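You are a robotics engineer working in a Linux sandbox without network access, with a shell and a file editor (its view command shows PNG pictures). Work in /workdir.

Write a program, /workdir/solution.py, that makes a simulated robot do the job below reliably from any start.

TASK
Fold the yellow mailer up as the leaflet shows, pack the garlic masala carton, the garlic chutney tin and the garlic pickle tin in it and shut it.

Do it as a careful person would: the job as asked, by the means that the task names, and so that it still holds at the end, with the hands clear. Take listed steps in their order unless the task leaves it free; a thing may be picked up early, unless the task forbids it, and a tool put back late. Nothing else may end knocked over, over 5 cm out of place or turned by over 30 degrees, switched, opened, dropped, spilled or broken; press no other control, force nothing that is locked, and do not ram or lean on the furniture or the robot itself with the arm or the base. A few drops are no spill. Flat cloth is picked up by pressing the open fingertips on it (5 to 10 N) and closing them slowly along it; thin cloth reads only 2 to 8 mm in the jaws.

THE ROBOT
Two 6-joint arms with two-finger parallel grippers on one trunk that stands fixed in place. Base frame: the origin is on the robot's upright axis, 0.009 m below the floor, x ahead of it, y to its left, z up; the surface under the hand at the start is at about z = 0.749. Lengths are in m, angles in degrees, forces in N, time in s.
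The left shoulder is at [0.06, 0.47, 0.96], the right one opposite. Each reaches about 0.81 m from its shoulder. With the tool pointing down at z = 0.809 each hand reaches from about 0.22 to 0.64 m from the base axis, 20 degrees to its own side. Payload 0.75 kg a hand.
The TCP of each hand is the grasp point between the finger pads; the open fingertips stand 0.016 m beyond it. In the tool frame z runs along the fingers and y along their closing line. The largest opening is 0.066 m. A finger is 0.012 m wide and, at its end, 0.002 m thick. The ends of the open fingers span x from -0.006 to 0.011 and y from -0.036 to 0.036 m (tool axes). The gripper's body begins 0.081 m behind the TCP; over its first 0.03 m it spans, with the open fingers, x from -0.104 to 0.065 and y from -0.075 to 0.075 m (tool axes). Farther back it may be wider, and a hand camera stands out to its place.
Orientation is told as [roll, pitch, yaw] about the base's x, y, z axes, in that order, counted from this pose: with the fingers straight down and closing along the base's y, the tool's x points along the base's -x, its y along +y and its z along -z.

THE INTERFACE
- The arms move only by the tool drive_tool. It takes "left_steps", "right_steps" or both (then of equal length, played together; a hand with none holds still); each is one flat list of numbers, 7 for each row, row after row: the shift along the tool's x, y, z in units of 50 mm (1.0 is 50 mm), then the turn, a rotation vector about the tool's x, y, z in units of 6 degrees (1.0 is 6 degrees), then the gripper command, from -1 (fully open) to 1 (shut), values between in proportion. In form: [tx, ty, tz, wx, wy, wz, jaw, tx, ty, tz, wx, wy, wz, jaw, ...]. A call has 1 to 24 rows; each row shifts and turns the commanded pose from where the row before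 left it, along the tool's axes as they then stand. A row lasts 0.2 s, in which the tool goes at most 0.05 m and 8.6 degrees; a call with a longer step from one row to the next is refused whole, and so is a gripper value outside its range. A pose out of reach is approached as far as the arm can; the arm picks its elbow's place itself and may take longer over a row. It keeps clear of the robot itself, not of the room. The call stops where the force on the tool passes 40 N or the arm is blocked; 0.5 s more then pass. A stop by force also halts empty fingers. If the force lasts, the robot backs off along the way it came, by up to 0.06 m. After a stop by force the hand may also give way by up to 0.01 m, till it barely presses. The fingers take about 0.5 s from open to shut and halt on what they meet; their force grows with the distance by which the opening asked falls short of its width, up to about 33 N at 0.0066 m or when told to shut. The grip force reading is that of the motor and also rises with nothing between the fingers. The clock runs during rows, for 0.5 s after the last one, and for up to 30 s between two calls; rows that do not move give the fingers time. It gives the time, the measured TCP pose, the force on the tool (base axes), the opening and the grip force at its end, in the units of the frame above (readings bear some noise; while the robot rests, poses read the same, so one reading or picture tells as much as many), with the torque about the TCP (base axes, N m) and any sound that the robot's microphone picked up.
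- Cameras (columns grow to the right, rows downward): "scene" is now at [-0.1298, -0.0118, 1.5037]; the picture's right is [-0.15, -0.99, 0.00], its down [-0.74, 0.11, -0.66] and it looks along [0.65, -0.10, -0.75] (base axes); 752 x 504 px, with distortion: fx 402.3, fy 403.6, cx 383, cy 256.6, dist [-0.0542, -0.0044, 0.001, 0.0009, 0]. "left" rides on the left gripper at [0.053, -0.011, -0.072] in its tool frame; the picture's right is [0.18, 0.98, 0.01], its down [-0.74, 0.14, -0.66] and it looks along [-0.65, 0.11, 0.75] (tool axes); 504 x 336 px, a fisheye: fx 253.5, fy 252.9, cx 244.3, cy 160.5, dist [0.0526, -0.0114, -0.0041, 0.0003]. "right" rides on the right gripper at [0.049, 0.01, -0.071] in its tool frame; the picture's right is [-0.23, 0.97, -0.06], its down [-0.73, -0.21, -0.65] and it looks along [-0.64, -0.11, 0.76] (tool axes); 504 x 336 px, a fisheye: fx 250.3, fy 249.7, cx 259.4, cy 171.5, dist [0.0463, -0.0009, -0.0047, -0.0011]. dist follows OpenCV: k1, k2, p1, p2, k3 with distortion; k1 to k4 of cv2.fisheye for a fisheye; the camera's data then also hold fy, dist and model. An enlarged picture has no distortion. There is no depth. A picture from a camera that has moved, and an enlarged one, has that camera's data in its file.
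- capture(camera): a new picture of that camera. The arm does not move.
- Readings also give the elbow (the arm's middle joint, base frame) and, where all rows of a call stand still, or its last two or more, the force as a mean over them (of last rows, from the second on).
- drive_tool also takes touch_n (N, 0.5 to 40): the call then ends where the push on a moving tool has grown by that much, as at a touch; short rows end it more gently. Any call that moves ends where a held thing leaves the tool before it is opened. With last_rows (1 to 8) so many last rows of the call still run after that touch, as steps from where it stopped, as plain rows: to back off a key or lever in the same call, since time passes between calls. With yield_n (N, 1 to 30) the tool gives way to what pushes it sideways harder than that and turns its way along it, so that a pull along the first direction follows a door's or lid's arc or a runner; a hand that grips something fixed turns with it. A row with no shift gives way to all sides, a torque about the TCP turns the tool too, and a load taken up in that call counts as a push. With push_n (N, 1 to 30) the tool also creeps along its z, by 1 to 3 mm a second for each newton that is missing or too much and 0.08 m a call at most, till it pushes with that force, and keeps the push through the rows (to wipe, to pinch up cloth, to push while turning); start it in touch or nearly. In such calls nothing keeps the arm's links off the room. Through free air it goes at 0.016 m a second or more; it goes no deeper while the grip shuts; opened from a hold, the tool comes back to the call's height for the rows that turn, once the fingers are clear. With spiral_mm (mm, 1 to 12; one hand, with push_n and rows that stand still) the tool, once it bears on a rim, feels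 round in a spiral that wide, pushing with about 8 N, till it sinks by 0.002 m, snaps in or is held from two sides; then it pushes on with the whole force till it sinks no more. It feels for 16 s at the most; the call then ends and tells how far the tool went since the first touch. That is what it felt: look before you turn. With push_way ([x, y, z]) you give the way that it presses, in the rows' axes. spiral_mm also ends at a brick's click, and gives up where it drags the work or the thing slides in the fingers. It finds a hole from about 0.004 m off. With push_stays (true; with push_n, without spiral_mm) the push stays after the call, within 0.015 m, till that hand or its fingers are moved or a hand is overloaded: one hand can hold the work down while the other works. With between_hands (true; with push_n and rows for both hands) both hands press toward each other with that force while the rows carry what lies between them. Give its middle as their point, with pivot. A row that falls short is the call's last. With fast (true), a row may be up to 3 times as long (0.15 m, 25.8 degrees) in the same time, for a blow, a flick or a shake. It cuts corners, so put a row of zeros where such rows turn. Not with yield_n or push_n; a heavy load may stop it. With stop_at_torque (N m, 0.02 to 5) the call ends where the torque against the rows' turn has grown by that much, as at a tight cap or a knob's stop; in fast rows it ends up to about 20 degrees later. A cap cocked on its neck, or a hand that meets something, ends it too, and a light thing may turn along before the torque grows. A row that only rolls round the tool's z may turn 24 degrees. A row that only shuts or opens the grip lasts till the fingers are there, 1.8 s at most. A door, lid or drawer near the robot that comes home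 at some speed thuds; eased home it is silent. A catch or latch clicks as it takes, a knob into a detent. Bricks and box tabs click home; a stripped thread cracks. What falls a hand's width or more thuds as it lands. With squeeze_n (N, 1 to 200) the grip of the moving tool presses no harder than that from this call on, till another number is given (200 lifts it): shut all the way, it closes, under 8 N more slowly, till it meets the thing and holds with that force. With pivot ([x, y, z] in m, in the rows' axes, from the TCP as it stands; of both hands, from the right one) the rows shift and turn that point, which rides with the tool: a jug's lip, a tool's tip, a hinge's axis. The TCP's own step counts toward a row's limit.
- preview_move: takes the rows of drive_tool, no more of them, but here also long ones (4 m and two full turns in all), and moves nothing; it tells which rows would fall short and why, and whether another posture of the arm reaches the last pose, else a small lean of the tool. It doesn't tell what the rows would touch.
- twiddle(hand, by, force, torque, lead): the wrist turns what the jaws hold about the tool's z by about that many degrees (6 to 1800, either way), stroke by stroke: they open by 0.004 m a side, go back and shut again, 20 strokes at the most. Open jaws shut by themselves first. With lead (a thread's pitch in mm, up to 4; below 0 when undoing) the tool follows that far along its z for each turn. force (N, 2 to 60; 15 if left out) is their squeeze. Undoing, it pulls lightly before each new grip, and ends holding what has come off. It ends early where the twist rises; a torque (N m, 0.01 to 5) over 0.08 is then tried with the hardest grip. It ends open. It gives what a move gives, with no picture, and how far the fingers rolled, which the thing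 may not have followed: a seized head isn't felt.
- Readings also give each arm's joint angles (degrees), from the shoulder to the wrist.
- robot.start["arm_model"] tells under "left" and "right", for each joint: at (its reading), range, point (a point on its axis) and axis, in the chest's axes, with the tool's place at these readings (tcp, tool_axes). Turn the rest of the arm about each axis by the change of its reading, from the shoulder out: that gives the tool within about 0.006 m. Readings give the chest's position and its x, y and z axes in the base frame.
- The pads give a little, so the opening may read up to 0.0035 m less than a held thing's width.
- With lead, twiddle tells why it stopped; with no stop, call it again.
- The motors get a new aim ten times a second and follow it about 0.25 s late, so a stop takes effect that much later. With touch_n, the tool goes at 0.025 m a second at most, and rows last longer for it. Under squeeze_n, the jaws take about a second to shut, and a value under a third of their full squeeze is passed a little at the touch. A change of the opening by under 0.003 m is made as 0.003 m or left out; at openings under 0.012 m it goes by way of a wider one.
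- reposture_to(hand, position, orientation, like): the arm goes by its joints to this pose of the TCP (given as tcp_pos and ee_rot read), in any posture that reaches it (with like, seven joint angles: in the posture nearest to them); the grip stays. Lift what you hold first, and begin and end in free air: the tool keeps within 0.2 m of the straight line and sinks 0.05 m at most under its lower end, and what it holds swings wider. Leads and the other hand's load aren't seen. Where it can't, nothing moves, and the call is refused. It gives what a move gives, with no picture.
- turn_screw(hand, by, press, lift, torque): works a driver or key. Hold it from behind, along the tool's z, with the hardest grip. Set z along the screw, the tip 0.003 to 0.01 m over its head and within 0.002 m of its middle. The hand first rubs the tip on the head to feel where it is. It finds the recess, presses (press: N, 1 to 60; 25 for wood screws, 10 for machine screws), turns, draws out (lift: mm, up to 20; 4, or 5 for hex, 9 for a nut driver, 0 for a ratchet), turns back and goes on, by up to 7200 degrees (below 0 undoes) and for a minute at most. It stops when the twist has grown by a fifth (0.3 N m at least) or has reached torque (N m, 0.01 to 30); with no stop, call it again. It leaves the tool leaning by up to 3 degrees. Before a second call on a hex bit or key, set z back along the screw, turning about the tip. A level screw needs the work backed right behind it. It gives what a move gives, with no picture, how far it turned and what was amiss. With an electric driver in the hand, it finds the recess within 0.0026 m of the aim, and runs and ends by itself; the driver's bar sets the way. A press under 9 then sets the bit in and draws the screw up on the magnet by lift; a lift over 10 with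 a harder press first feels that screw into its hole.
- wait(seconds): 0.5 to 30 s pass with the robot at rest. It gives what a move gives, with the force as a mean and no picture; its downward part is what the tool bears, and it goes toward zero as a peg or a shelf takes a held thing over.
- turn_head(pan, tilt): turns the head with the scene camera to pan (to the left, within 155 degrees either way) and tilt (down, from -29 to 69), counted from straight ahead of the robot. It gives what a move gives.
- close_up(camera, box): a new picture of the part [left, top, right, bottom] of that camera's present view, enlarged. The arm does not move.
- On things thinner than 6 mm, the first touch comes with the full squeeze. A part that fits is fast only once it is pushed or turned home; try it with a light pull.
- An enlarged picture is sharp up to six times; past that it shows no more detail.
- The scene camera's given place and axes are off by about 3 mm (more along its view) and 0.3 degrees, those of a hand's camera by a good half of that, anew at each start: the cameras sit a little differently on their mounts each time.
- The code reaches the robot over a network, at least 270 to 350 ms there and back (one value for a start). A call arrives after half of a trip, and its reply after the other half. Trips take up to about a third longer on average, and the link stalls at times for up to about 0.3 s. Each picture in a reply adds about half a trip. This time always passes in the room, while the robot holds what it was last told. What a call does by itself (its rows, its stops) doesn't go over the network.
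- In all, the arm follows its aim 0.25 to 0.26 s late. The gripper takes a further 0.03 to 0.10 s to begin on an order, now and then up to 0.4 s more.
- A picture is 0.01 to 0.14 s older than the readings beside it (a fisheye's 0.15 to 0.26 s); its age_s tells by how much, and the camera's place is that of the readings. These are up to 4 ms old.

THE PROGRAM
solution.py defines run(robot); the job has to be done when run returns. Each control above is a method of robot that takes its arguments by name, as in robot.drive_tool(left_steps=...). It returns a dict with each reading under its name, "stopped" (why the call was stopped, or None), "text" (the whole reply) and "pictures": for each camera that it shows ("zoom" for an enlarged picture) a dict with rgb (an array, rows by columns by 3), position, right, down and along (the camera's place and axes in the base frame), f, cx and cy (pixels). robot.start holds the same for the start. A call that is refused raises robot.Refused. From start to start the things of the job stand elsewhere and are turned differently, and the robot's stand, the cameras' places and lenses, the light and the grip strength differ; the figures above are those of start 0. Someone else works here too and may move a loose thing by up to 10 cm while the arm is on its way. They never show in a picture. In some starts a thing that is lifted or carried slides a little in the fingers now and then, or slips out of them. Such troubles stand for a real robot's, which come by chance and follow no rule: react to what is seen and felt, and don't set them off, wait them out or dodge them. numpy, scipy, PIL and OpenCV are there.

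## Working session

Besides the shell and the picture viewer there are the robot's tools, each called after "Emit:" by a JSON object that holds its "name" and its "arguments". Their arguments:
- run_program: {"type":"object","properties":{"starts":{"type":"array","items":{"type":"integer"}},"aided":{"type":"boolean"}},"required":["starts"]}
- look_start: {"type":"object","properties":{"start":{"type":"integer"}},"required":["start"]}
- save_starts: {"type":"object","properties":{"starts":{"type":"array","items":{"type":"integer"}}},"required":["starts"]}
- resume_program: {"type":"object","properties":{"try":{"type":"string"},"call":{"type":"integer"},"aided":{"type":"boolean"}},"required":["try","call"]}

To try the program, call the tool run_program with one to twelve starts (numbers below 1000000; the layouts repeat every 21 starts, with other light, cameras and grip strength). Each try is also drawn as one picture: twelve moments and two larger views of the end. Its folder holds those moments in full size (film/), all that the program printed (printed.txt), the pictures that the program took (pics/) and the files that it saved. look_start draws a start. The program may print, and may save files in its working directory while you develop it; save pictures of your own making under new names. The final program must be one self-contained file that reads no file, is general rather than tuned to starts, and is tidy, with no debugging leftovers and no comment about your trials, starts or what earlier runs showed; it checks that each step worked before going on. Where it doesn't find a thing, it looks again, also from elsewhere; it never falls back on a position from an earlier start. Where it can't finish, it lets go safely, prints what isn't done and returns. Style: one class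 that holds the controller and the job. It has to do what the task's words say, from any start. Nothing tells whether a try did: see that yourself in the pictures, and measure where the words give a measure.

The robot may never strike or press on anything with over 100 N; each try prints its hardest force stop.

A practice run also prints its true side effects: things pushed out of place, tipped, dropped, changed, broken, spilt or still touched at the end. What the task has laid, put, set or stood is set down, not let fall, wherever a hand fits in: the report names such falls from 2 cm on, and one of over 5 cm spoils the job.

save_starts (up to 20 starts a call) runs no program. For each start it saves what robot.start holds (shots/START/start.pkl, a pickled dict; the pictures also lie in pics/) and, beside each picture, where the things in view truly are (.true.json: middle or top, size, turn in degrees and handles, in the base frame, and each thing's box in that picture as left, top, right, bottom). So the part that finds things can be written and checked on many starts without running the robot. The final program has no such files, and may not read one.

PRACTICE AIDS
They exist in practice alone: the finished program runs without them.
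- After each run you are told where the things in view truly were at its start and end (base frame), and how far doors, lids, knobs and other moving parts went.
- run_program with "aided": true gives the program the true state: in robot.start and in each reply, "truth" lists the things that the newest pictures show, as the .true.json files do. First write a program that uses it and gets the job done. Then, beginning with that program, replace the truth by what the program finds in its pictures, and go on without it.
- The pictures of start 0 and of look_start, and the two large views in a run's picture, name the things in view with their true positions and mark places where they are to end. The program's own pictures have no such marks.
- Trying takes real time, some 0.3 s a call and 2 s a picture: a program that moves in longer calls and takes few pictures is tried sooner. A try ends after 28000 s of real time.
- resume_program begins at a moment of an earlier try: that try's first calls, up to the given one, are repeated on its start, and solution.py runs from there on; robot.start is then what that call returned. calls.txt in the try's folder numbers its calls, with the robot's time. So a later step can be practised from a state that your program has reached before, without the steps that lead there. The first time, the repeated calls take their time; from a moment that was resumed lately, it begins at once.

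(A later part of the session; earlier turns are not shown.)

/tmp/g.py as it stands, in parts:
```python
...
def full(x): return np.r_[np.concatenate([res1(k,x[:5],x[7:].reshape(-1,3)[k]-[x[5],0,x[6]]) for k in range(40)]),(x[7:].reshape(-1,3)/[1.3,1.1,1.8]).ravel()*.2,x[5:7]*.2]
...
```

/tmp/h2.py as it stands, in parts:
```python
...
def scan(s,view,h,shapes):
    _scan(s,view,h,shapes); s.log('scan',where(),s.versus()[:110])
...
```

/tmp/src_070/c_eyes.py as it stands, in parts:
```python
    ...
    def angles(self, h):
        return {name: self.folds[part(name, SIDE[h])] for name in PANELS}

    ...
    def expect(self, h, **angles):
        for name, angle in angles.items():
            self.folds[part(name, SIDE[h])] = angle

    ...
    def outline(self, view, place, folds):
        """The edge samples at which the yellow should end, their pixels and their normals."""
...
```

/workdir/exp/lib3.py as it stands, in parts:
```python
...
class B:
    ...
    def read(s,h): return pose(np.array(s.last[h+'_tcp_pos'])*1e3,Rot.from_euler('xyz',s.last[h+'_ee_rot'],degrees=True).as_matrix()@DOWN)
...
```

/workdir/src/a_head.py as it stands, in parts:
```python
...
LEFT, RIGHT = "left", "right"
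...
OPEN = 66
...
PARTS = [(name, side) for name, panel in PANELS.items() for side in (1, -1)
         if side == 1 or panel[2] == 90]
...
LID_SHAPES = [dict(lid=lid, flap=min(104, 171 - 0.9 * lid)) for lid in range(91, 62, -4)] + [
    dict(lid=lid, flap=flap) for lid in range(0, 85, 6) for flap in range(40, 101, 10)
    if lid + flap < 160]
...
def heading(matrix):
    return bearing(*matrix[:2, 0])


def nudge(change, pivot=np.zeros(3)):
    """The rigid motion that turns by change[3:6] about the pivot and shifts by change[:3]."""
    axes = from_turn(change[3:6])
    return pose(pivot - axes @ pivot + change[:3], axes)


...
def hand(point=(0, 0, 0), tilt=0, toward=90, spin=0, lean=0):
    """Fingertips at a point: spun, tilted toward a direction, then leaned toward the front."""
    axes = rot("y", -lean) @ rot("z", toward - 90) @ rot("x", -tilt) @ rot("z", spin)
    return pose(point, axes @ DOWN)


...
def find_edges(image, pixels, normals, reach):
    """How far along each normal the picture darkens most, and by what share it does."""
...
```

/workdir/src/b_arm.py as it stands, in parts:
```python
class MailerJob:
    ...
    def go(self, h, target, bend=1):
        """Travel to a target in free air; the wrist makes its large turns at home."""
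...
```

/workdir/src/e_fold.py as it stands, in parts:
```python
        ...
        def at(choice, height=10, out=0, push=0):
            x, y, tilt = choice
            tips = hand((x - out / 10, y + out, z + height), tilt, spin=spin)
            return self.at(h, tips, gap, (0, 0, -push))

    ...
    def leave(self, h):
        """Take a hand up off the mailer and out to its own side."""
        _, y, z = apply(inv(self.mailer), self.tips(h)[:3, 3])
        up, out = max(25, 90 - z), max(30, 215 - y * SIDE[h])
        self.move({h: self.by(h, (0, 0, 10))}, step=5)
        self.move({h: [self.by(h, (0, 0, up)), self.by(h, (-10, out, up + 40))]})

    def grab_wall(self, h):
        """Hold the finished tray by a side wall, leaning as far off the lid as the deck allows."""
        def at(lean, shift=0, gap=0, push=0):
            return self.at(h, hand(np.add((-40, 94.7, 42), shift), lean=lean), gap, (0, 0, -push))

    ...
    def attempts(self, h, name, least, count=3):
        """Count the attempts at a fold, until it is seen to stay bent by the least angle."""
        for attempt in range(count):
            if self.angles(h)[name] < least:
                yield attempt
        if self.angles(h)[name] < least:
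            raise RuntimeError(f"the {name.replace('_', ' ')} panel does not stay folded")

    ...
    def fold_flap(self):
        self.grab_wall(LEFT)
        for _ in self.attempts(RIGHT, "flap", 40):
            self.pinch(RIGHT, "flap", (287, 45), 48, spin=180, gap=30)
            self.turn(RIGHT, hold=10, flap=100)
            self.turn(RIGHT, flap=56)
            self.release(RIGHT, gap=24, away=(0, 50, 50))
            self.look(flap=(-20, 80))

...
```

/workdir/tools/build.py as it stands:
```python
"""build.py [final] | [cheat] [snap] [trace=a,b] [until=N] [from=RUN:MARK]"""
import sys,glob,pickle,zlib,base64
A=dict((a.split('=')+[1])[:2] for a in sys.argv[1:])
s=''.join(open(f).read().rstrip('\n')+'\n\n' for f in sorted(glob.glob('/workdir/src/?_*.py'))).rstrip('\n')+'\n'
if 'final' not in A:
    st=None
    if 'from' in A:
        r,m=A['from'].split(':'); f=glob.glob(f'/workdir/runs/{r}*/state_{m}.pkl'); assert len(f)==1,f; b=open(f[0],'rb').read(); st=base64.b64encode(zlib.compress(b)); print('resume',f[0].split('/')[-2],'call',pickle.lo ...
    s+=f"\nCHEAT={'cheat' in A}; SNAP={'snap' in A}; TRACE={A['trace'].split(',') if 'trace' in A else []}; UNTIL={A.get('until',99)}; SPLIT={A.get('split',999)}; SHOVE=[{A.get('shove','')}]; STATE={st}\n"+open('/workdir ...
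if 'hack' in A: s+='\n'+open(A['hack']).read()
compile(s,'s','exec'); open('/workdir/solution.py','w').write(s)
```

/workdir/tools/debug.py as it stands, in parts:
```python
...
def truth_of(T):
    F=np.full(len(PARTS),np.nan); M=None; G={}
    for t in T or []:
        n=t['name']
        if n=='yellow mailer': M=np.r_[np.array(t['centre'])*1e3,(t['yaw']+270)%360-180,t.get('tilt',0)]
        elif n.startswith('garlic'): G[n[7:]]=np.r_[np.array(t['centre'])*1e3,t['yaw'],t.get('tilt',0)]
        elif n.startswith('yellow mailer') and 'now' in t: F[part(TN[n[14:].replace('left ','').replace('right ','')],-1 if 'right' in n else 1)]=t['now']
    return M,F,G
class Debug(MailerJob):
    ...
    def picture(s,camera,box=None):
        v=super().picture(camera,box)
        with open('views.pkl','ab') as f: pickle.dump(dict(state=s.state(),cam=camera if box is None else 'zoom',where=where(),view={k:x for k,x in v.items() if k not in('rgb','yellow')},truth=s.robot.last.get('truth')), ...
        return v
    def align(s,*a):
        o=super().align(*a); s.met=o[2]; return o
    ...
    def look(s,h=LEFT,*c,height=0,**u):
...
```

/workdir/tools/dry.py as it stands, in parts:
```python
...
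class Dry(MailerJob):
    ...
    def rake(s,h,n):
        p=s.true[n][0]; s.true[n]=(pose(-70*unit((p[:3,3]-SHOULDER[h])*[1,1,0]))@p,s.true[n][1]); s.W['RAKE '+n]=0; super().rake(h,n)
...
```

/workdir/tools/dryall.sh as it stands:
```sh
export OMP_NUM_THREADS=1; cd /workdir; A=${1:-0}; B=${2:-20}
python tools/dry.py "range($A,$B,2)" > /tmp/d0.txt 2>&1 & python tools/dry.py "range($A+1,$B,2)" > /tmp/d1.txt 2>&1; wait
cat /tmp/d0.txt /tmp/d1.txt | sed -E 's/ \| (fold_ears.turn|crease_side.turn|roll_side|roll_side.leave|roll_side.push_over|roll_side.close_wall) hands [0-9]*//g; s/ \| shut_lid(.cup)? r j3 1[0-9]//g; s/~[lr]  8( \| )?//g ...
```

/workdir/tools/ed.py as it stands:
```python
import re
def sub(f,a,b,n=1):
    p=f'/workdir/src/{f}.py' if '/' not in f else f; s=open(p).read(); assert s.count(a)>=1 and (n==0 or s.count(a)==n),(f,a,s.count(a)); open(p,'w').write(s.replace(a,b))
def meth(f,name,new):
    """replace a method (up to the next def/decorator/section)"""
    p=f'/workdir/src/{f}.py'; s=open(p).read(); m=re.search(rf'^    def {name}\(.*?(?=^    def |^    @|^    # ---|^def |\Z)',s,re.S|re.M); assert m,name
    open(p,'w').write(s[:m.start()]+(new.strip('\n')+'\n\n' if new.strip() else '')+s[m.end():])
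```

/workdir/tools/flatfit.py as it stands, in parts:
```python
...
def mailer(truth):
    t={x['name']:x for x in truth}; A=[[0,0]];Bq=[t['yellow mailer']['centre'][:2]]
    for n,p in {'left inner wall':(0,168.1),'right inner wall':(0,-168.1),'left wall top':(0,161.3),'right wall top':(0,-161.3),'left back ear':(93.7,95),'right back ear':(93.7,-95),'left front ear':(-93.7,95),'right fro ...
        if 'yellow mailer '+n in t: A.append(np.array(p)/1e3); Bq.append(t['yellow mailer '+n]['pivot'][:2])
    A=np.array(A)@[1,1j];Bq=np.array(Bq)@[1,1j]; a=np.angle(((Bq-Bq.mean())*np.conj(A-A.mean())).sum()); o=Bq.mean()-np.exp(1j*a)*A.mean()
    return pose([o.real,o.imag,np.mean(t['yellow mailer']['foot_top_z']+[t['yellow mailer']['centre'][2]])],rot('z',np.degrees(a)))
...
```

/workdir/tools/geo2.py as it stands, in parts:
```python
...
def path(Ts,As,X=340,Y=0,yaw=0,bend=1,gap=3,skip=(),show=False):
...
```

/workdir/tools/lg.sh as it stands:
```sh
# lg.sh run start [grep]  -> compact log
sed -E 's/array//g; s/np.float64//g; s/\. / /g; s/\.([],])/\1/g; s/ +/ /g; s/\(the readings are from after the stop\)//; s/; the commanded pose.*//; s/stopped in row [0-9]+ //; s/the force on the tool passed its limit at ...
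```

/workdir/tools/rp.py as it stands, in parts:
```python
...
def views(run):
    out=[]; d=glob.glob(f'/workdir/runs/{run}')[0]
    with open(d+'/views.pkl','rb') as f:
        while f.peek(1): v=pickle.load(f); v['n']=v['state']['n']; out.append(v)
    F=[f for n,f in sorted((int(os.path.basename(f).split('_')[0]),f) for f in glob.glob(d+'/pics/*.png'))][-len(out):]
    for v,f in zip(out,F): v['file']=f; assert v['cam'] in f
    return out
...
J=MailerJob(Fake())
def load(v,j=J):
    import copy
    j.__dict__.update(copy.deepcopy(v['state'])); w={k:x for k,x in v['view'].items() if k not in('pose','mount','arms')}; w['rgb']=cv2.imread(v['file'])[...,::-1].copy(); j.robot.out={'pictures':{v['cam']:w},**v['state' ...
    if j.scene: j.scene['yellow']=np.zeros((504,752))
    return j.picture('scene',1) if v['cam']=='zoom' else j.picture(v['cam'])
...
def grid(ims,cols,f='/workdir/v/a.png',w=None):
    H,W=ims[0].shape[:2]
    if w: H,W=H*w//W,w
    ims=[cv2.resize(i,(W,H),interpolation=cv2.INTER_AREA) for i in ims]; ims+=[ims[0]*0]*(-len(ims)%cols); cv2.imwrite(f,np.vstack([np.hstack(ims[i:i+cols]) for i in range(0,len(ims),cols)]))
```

View /workdir/v/a.png

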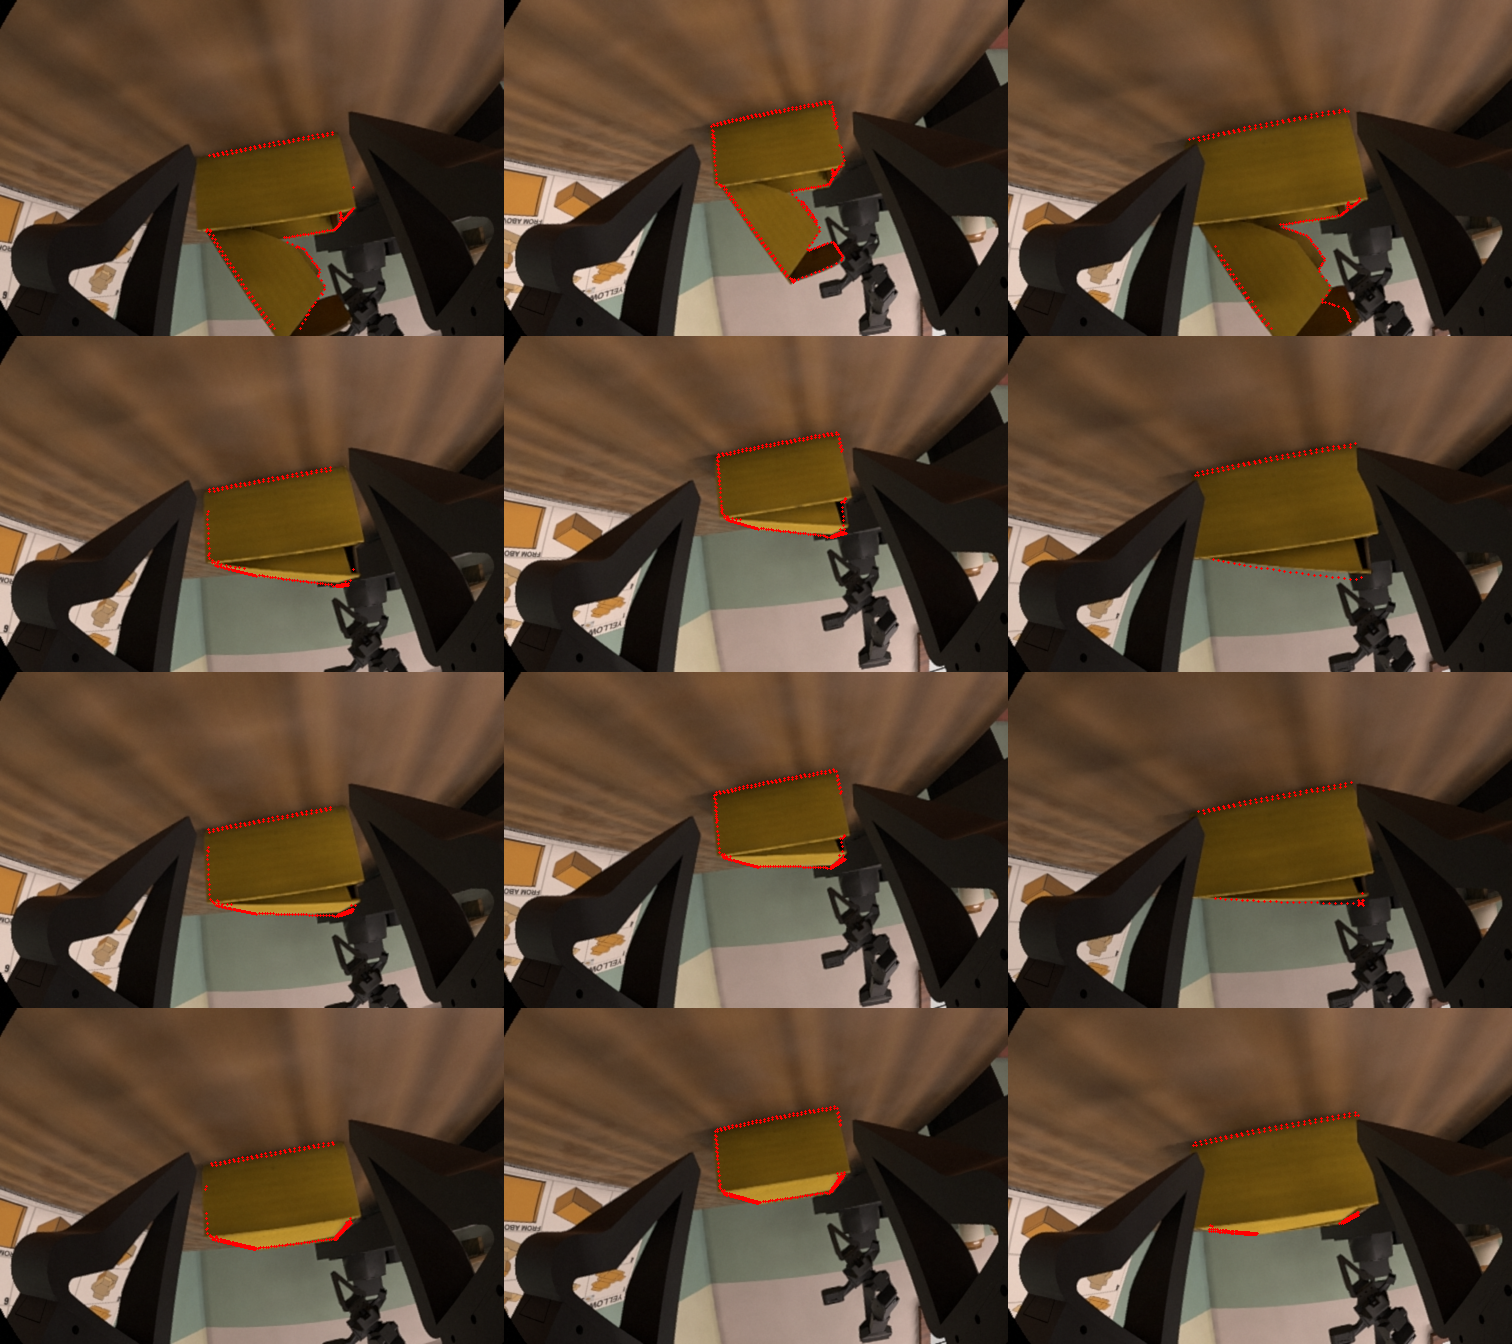

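```bash
cd /workdir && export OMP_NUM_THREADS=1; python - <<'E'
exec(open('tools/rp.py').read())
import time
V=[v for v in views('074_start49') if v['cam']=='right'][1::3]
r=np.random.default_rng(1)
for v in V:
    out=[]
    for k in range(8):
        w=load(v); F=truth_of(v['truth'])[1]
        w['pose']=w['pose']@nudge(r.normal(size=6)*[3,3,3,.6,.6,.6]*(k>0))
        J.expect(RIGHT,lid=[91,70][k%2],flap=95)
        t=time.time()
        loose=np.r_[8,8,8,1,1,1,np.zeros(len(PARTS))]
        place=J.align(w,J.mailer,J.folds,J.mailer[:3,3],loose)[0]
        w0=dict(w); J.scan(w,RIGHT,LID_SHAPES); a=J.folds[3:5].copy()
        loose[[9,10]]=5
        _,f,met,_=J.align(w,J.mailer,J.folds,J.mailer[:3,3],loose)
        w['pose']=J.mailer@inv(place)@w['pose']; J.scan(w,RIGHT,LID_SHAPES); b=J.folds[3:5].copy()
        out.append(f'{a[0]:.0f}>{f[3]:.0f},{f[4]:.0f}({met:.2f})|{b[0]:.0f},{b[1]:.0f}')
    print(F[3:5],*out,f'{time.time()-t:.1f}s')
E
```

```text
[27.3 75.3] 24>28,75(0.93)|30,70 24>28,75(0.93)|30,70 24>28,75(0.93)|30,60 24>28,75(0.93)|30,70 24>28,75(0.93)|30,60 36>28,63(0.90)|30,80 24>28,76(0.92)|30,60 30>29,74(0.93)|30,70 1.7s
[ 76.5 100.1] 79>79,104(0.92)|87,93 83>79,101(0.92)|84,50 75>78,105(0.91)|87,93 78>79,40(0.85)|75,104 79>79,105(0.91)|87,93 83>79,103(0.92)|91,89 75>78,105(0.93)|87,93 79>79,105(0.96)|87,93 1.6s
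[81.8 96.8] 83>84,100(0.94)|91,89 87>84,98(0.94)|91,89 83>83,98(0.98)|91,89 87>84,97(0.94)|91,89 87>83,93(0.94)|87,93 83>84,101(0.92)|91,89 83>84,101(0.94)|91,89 87>84,97(0.94)|91,89 1.6s
[91.3 88.2] 91>92,90(0.97)|91,89 91>91,90(0.95)|91,89 91>92,90(0.96)|91,89 91>92,90(0.97)|91,89 91>92,89(0.97)|91,89 91>91,89(0.95)|91,89 91>91,90(0.97)|91,89 91>92,91(0.97)|91,89 1.7s
```

```bash
cd /workdir && export OMP_NUM_THREADS=1; python - <<'E'
exec(open('tools/ed.py').read())
meth('e_fold','lid_is_shut','''
    def lid_is_shut(self):
        """Measure the lid and the flap from the side, since from above a gap hardly shows."""
        self.look(RIGHT, LID_SHAPES)
        self.go(RIGHT, self.at(RIGHT, hand((-10, 230, 70), 45, spin=-90), OPEN))
        view = self.picture(RIGHT)
        self.leave(RIGHT)
        self.scan(view, RIGHT, LID_SHAPES)
        spread = np.r_[8, 8, 8, 1, 1, 1, [5 * (name in LID_SHAPES[0]) for name, _ in PARTS]]
        _, self.folds, met, _ = self.align(view, self.mailer, self.folds, self.mailer[:3, 3],
                                           spread)
        return met > 0.5 and self.angles(RIGHT)["lid"] > 88
''')
exec(open('tools/rp.py').read())
ims=[]
for r,n in (('068_start39',609),('068_start43',570),('068_start54',606),('072_start49',713)):
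    v=[v for v in views(r) if v['n']==n][0]; w=load(v); M=truth_of(v['truth'])[0]; o=[]
    for nominal in (0,1):
        if nominal: J.folds[1:]=90
        spread = np.r_[8, 8, 0, 0, 0, 3, 0, np.full(16,[4,.5][nominal])]
        p,f,met,_=J.align(w,J.mailer,J.folds,J.mailer[:3,3],spread); o.append(f'{met:.2f} {np.r_[p[:2,3],heading(p)]-M[[0,1,3]]}')
    print(r,*o)
    _,px,nn=J.outline(w,p,f); off,c=find_edges(w['yellow'],px,nn,2.5); im=w['rgb'][...,::-1].copy()
    for q,a,b in zip(px,off,c): cv2.circle(im,tuple(np.int32(q+.5)),1,(0,255,0) if abs(a)<1.5 and b>.06 else (0,0,255),-1)
    ims.append(im)
grid(ims[:2],2,w=720)
E
```

```text
068_start39 0.61 [-2.8  5.   0.1] 0.59 [-3.2  5.6  0.1]
068_start43 0.57 [-8.4  3.   0.6] 0.58 [-8.5  3.1  0.6]
068_start54 0.28 [10.1  5.9  0.3] 0.15 [26.9 10.3  0.6]
072_start49 0.56 [-4.4 -2.   0.3] 0.58 [-4.9 -2.   0.3]
```

View /workdir/v/a.png

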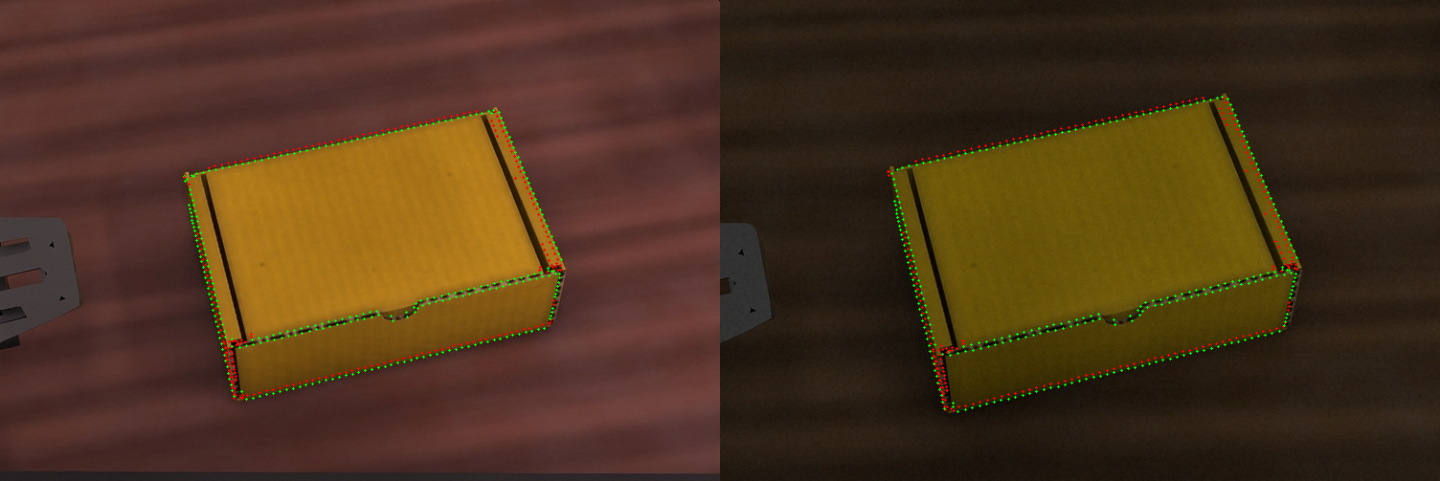

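```bash
cd /workdir && export OMP_NUM_THREADS=1; cat tools/dry.py; W=200 bash tools/lg.sh 069 45 'fold_flap' | head -8
```

```text
"""dry.py starts [step filter]: dry run of the job on saved layouts, with clearance checks."""
import sys,pickle,inspect,time
exec(compile(''.join(open(f'/workdir/src/{n}.py').read() for n in('a_head','b_arm','c_eyes','d_goods','e_fold')),'job','exec'))
np.set_printoptions(precision=0,suppress=True,linewidth=200)
LAY=pickle.load(open('/workdir/tools/layouts.pkl','rb'))
def box(x,y,z,d=16): return np.array(np.meshgrid(*[np.linspace(a,b,int((b-a)/d)+2) for a,b in(x,y,z)])).reshape(3,-1).T
BODY=dict(rail=np.vstack([box((-22,26),(-45,45),(-105,-74)),box((-14,16),(-75,75),(-105,-74))]),cam=box((40,62),(-20,20),(-83,-61)),d405=box((-108,-60),(-23,23),(-130,-88)),motor=box((-32,32),(-32,32),(-225,-110),32))
def fingers(g): return np.array([[x,s*(g/2+y),16-d] for d in np.linspace(22,72,5) for x in(-3-d*.38,8+d*.24) for y in(d*.09,min(1.5+d*.46,28)) for s in(1,-1)])
POLY=[]
for n,sd in PARTS:
    p=np.array(PANELS[n][3],float)*[1,sd]
    if PANELS[n][2]!=90: p=np.vstack([p,p*[1,-1]])
    p=cv2.convexHull(np.float32(p))[:,0]; e=np.roll(p,-1,0)-p; m=unit(e[:,::-1]*[1,-1]); m*=np.sign(((p-p.mean(0))*m).sum(1))[:,None]; POLY.append((m,(p*m).sum(1)))
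def layout(i):
    if i<100: return LAY[i]
    r=np.random.default_rng(i); R=rot('z',np.clip(r.normal(3,16),-35,35)); z=r.uniform(732,752)
    while True:
        M=pose(R@[r.uniform(235,400),r.uniform(-150,120),z],R@rot('z',np.clip(r.normal(0,13),-28,28)))
        if M[0,3]>230 and abs(M[1,3])<150 and abs(heading(M))<40: break
    sq=pose(M[:3,3],R); d=MailerJob.__new__(MailerJob); d.build_blank(); b=apply(inv(sq)@M,d.points); u=R.T@M[:3,3]
    o=dict(mailer=M,table=sq@pose((b[:,0].min(),0,0)),leaflet=pose(R@[max(620,u[0]+r.uniform(335,400)),u[1]+r.uniform(-80,80),z],R),goods={})
    for n,(p,sz) in LAY[int(r.integers(20))]['goods'].items():
        while True:
            g=R@[r.uniform(u[0]-90,640),r.uniform(-480,480),z-1.5]; x,y,_=apply(inv(M),g); far=min(norm((g-SHOULDER[h])[:2]) for h in SIDE)
            if g[0]>205 and 185<far<695 and abs(y)>(275 if abs(x)<105 else 190) and all(norm(g-v[0][:3,3])>82 for v in o['goods'].values()) and apply(inv(o['leaflet']),g)[0]<-60: break
        o['goods'][n]=pose(g,rot('z',r.uniform(0,180))),sz
    return o
class Dry(MailerJob):
    t=0; W={}; mid=None; Refused=KeyError
    def __init__(s,i):
        s.start=pickle.load(open(f'/workdir/shots/{i%20}/start.pkl','rb')); s.live=False; super().__init__(s); s.live=True; s.L=layout(i); s.true=dict(s.L['goods']); s.held={}; s.W={}
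    def joints(s,h): return s.want[h] if s.live else super().joints(h)
    def width(s,h): return s.true[s.held[h][0]][1][0] if h in s.held else s.gap[h] or 8.5
    def has_card(s,h): return True
    def reposture_to(s,**k): s.t+=3; return s.reply
    def wait(s,t): s.t+=t
    def picture(s,*a): s.t+=1
    def send(s,rows,still,o):
        n=max(map(len,rows.values()))+still; s.t+=n*.2+np.ceil(n/24); s.clicks+=2; return True
    def find_blank(s): s.__dict__.update({k:v for k,v in s.L.items() if k!='goods'})
    def find_table(s): pass
    def find_leaflet(s):
        if s.leaflet is None or abs(heading(s.leaflet))>40: s.leaflet=pose(s.mailer[:3,3],s.table[:3,:3])@pose([370,0,0])
    def sighting(s,*a): s.t+=2; return 1
    def fit_errors(s,h,S): s.W['~'+h[0]]=len(S)
    def spot(s,n,*a): s.goods[n]=s.true[n][0]; s.cur=n; return True
    def look(s,h=LEFT,*c,height=0,**u):
        s.t+=2
        if inspect.stack(0)[1].function=='lift_edge': s.expect(h,**{k:29 for k in u})
        return True
    def rake(s,h,n):
        p=s.true[n][0]; s.true[n]=(pose(-70*unit((p[:3,3]-SHOULDER[h])*[1,1,0]))@p,s.true[n][1]); s.W['RAKE '+n]=0; super().rake(h,n)
    def put_down(s,h):
        n,G=s.held.pop(h); p=s.tips(h)@G; p[2,3]=s.true[n][0][2,3]; s.true[n]=(p,s.true[n][1]); s.gap[h]=s.true[n][1][0]; super().put_down(h)
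        if s.folds[1]==0: pass
    def turn(s,h,mailer=None,hold=0,**g):
        f=s.folds.copy()
        for k,v in g.items(): f[part(k,SIDE[h])]=v
        s.mid=(s.mailer if mailer is None else mailer,f); super().turn(h,mailer,hold,**g); s.mid=None
    def play(s,plan,**o):
        if o.get('squeeze_n')==12: h=list(plan[0])[0]; s.held[h]=s.cur,inv(s.tips(h))@s.true[s.cur][0]
        st=[f.function for f in inspect.stack(0) if f.filename=='job' and f.function not in('move','swing','run')]; tag='.'.join(st[::-1][:3])
        def w(k,v,lim):
            if v<lim: s.W[tag+' '+k]=min(s.W.get(tag+' '+k,1e9),round(float(v)))
        for i,row in enumerate(plan):
            f=(i+1)/len(plan); M,F=(blend(s.mailer,s.mid[0],f),s.folds+(s.mid[1]-s.folds)*f) if s.mid else (s.mailer,s.folds); P={}; B=inv(s.shape(M,F)[0]) if CARD else []
            for h in SIDE:
                q,g=row[h][:2] if h in row else (s.want[h],s.gap[h]); g=s.width(h) if h in s.held else g; T=s.tool(h,q); parts={k:apply(T,p) for k,p in {**BODY,'fing':fingers(g)}.items()}; P[h]=p=np.vstack(list(parts.values())); n=h[0]+' '
                if h in row:
                    w(n+'j2',70-q[1],3); w(n+'j3',q[2],20); w(n+'j5',min(126-q[4],q[4]+105),4); w(n+'roll',175-max(abs(q[3]),abs(q[5])),6)
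                    if abs(q[3])>1: w(n+'sing',abs(q[4]),7)
                    w(n+'deck',np.maximum(p[:,0]-178,p[:,2]-833).min(),8); c,r=s.balls(h,q,g); w(n+'armdeck',((c[-9:,::2]-DECK).max(1)-30).min(),8)
                    if s.leaflet is not None: x,y,z=apply(inv(s.leaflet),p).T; w(n+'leaflet',np.maximum(.25*z-x,abs(y)-230).min(),10)
                elif not s.mid: continue
                for k,p in parts.items():
                    if k!='fing': w(n+k+' table',p[:,2].min()-M[2,3]+1.5,6)
                    if 'take' not in tag and 'pack' not in tag and 'aside' not in tag:
                        for nm,(G,sz) in s.true.items(): w(n+k+' '+nm[:4],(abs(apply(inv(G),p))-[sz[1]/2,sz[0]/2,26]).max(1).min(),6)
                    if (k=='fing' and ('turn' in st or 'release' in st or 'pinch' in st)) or st[0] in('shut_lid','roll_side','relocate') and k=='fing' or 'shut_lid' in st and s.gap[LEFT]: continue
                    for (name,sd),b,(m,d) in zip(PARTS,B,POLY):
                        u=apply(b,p); w(f'{n}{k}-{"_lr"[sd]}{name}',np.maximum((u[:,:2]@m.T-d).max(1),abs(u[:,2])-1.5).min(),-1 if k=='fing' else 3)
            w('hands',norm(P[LEFT][::3,None]-P[RIGHT][::3],axis=2).min(),18)
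        return super().play(plan,**o)
CARD='card' in sys.argv
for i in eval(sys.argv[1]):
    d=Dry(i); d.run(); G={}
    for k,v in d.W.items(): G.setdefault(k.split(' ')[0],[]).append(' '.join(k.split(' ')[1:])+f' {v}')
    print(i,np.r_[d.L['mailer'][:2,3],heading(d.L['mailer']),heading(d.L['table'])],d.work_place(LEFT,345,0,0)[:2,3],' | '.join(k+' '+','.join(v) for k,v in G.items()),flush=True)
666 1500s look fold_flap:1.grab_wall:7 True met0.76 M[351.7 1.5 741 14.6] err[-5.3 -0.5 0 0.6] b91 f91(89) l-3(-1) k-14 Lw88 Rw88 Lbe89 Rbe96 Lfe94(90) Rfe90 Lo92(90) Ro89 Lt89 Rt83 Li97(92) Ri88
678 !! fold_flap:6.release:2 (right hand):  40 N 
693 1568s look fold_flap:1.grab_wall:10 True met0.70 M[341.8 -8.2 741 13.5] err[-3.2 -1.2 0 0.5] b92(90) f90 k55 Lw88 Rw88 Lbe98(90!!) Rbe96 Lfe94(90) Rfe90 Lo89 Ro89 Lt89 Rt84 Li97(91) Ri88
702 1575s look fold_flap:1.grab_wall:7 True met0.53 M[342.1 -8.6 741 14.6] err[-4.9 -0.6 -1 0.6] b90 f91(89) k55(103!!) Lw88 Rw87 Lbe98(90!!) Rbe96 Lfe94(90) Rfe91 Lo89 Ro88 Lt89 Rt85 Li97(91) Ri88
```

```bash
cd /workdir && export OMP_NUM_THREADS=1; python - <<'E'
s=open('tools/dry.py').read()
s=s.replace("    def rake(s,h,n):","    def scan(s,*a): pass\n    def align(s,v,p,f,*a): return p,f,1,0\n    def rake(s,h,n):")
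s=s.replace("for i in eval(sys.argv[1]):","for i in eval(sys.argv[1]) if __name__=='__main__' else []:").replace("axis=2).min(),18)","axis=2).min(),HANDS)").replace("CARD='card' in sys.argv","CARD='card' in sys.argv; HANDS=18; ROOM=3").replace("-1 if k=='fing' else 3)","-1 if k=='fing' else ROOM)")
open('tools/dry.py','w').write(s)
E
cat > tools/drystate.py <<'E'
"""drystate.py glob mark code : dry run from recorded states"""
import sys,glob; sys.path.insert(0,'/workdir/tools'); import dry; from dry import *
dry.CARD=True; dry.HANDS=35; dry.ROOM=12
for f in sorted(glob.glob(f'/workdir/runs/{sys.argv[1]}/state_{sys.argv[2]}.pkl')):
    d=Dry(0); st=pickle.load(open(f,'rb')); st.pop('reply'); d.__dict__.update(st); d.true={}; exec(sys.argv[3]); G={}
    for k,v in d.W.items(): G.setdefault(k.split(' ')[0],[]).append(' '.join(k.split(' ')[1:])+f' {v}')
    print(f.split('/')[-2],d.mailer[:2,3],' | '.join(k+' '+','.join(v) for k,v in G.items()),flush=True)
E
python tools/drystate.py '069_start4[59]' 14 'd.fold_flap(); d.shut_lid(); d.let_go()'; python tools/drystate.py '068_start3[78]' 12 'd.fold_wing(LEFT); d.fold_wing(RIGHT); d.fold_flap(); d.shut_lid(); d.let_go()'
```

```text
069_start45 [353.   2.] fold_flap.turn l d405-lflap -1 | shut_lid.tuck_flap.free_wall l fing-louter -1
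069_start49 [358.   2.] fold_flap.turn l d405-lflap 8 | shut_lid.tuck_flap.free_wall l fing-lfront -1
068_start37 [362.   0.] fold_wing.relocate l d405-llid 5,l d405-lflap 5,l d405-lwing 5 | fold_wing.grab_wall r fing-lfront -1,l fing-lfront -1 | fold_wing.turn l rail-lflap 3,l cam-lflap 9,r rail-lflap 3,r cam-lflap 9 | fold_wing.release l rail-lflap 10,r rail-lflap 10 | fold_wing.free_wall r fing-lfront -1 | fold_wing.relocate.grab_wall r fing-lfront -1 | fold_wing.relocate.free_wall r fing-lfront -1 | fold_flap.turn l d405-lflap 9 | shut_lid.tuck_flap.cup r fing-llid -1,r fing-lflap -1 | shut_lid.tuck_flap.free_wall l fing-lfront -1
068_start38 [362.   0.] fold_wing.relocate r d405-llid 6,r d405-lflap 6,r d405-rwing 6 | fold_wing.grab_wall r fing-lfront -1,l fing-lfront -1 | fold_wing.turn l rail-lflap 3,l cam-lflap 9,r rail-lflap 3,r cam-lflap 9 | fold_wing.release l rail-lflap 10,r rail-lflap 10 | fold_wing.free_wall r fing-lfront -1 | fold_wing.relocate.grab_wall r fing-lfront -1 | fold_wing.relocate.free_wall r fing-lfront -1 | fold_flap.turn l d405-lflap 8 | shut_lid.tuck_flap.free_wall l fing-lfront -1
```

```bash
cd /workdir && export OMP_NUM_THREADS=1; cat > /tmp/q.py <<'E'
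o=d.play
def p(plan,**k):
    o(plan,**k); print('   ',inspect.stack(0)[2].function,d.want[RIGHT])
d.play=p; d.fold_flap()
E
python tools/drystate.py '069_start4[59]' 14 'exec(open("/tmp/q.py").read())'; sed -n 670,682p runs/069_start45/calls.txt; grep -n '^67[0-9]\|^68[0-9]' runs/069_start45/log.txt | cut -c1-250
```

```text
    go [ 28.  41.  44.  51.  91. 113.]
    pinch [ 29.  41.  51.  51.  86. 109.]
    pinch [ 33.  42.  55.  51.  80. 107.]
    pinch [ 33.  42.  55.  51.  80. 107.]
    pinch [ 33.  42.  55.  51.  80. 107.]
    turn [ 47.  34. 124. 164.  73. -91.]
    turn [ 44.  15. 117. 127.  27. -24.]
    release [ 44.  15. 117. 127.  27. -24.]
    release [ 40.   4. 126. 118.  28. -16.]
    release [ 31.  -5. 126.  95.  33.   5.]
069_start45 [353.   2.] fold_flap.turn l d405-lflap -1
    go [ 28.  47.  33.  50.  98. 118.]
    pinch [ 29.  46.  42.  49.  92. 113.]
    pinch [ 33.  46.  47.  49.  85. 111.]
    pinch [ 33.  46.  47.  49.  85. 111.]
    pinch [ 33.  46.  47.  49.  85. 111.]
    turn [ 45.  34. 121. 161.  72. -88.]
    turn [ 42.  17. 113. 118.  29. -14.]
    release [ 42.  17. 113. 118.  29. -14.]
    release [ 38.   6. 122. 110.  31.  -7.]
    release [ 29.  -2. 121.  89.  36.  12.]
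069_start49 [358.   2.] fold_flap.turn l d405-lflap 8
670 1513.0 s drive_tool
671 1514.6 s drive_tool
672 1516.3 s drive_tool
673 1522.0 s drive_tool
674 1523.4 s drive_tool
675 1534.3 s wait
676 1536.9 s drive_tool
677 1538.4 s drive_tool
678 1540.1 s drive_tool
679 1542.9 s drive_tool
680 1545.2 s drive_tool
681 1546.6 s drive_tool
682 1548.9 s drive_tool
168:672 1516s pinch right flap True 1.7
169:678   !! fold_flap:6.release:2 stopped in row 5 (right hand): the force on the tool passed its limit at 40 N (the readings are from after the stop); the commanded pose is now the measured one None
170:683 1550s ANCHOR let_go:13.home:3 right [ 0. -0. -0. -0.  0. -0.] [ 0.   0.2  0.2 -0.  -0.4  0.1]
171:689 1560s ANCHOR let_go:13.home:3 left [ 0. -0.  0.  0.  0.  0.] [-0.1  0.5 -0.1  0.1  0.   0. ]
```

```bash
cd /workdir && export OMP_NUM_THREADS=1; python - <<'E'
exec(open('tools/ed.py').read())
sub('e_fold','''        self.grab_wall(LEFT)
        for _ in self.attempts(RIGHT, "flap", 40):
''','''        for _ in self.attempts(RIGHT, "flap", 40):
            self.grab_wall(LEFT)
''')
sub('e_fold',"hold=10, flap=100","hold=25, flap=94")
E
bash tools/dryall.sh 2>&1 | grep -i 'trouble\|not done\|error\|lid' | cut -c1-300 | head; python tools/build.py snap trace=fold_wing:4,fold_flap:4,tuck_flap:13,tuck_flap:16,tuck_flap:17; grep -n "def fold_wing" -A20 src/e_fold.py | head -20
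```

```text
398:    def fold_wing(self, h):
399-        self.relocate(self.work_place(RIGHT, 362, 0, -7 * (1 - SIDE[h])), (16, 5))
400-        self.grab_wall(OTHER[h])
401-        for attempt in self.attempts(h, "wing", 80):
402-            self.pinch(h, "wing", (213, 125), 0, gap=26, back=45)
403-            self.turn(h, hold=25, wing=156 + 3 * attempt)
404-            self.turn(h, wing=90)
405-            self.release(h, gap=24, back=45, away=(0, 110, 20))
406-            self.look(h, flap=(-24, 12), wing=(0, 110))
407-        if h == LEFT:
408-            self.free_wall()
409-
410-    def fold_flap(self):
411-        for _ in self.attempts(RIGHT, "flap", 40):
412-            self.grab_wall(LEFT)
413-            self.pinch(RIGHT, "flap", (287, 45), 48, spin=180, gap=30)
414-            self.turn(RIGHT, hold=25, flap=94)
415-            self.turn(RIGHT, flap=56)
416-            self.release(RIGHT, gap=24, away=(0, 50, 50))
417-            self.look(flap=(-20, 80))
```

```bash
cd /workdir && python tools/build.py snap trace=fold_wing:5,fold_flap:4,tuck_flap:13,tuck_flap:16,tuck_flap:17
```

```text
(no output)
```

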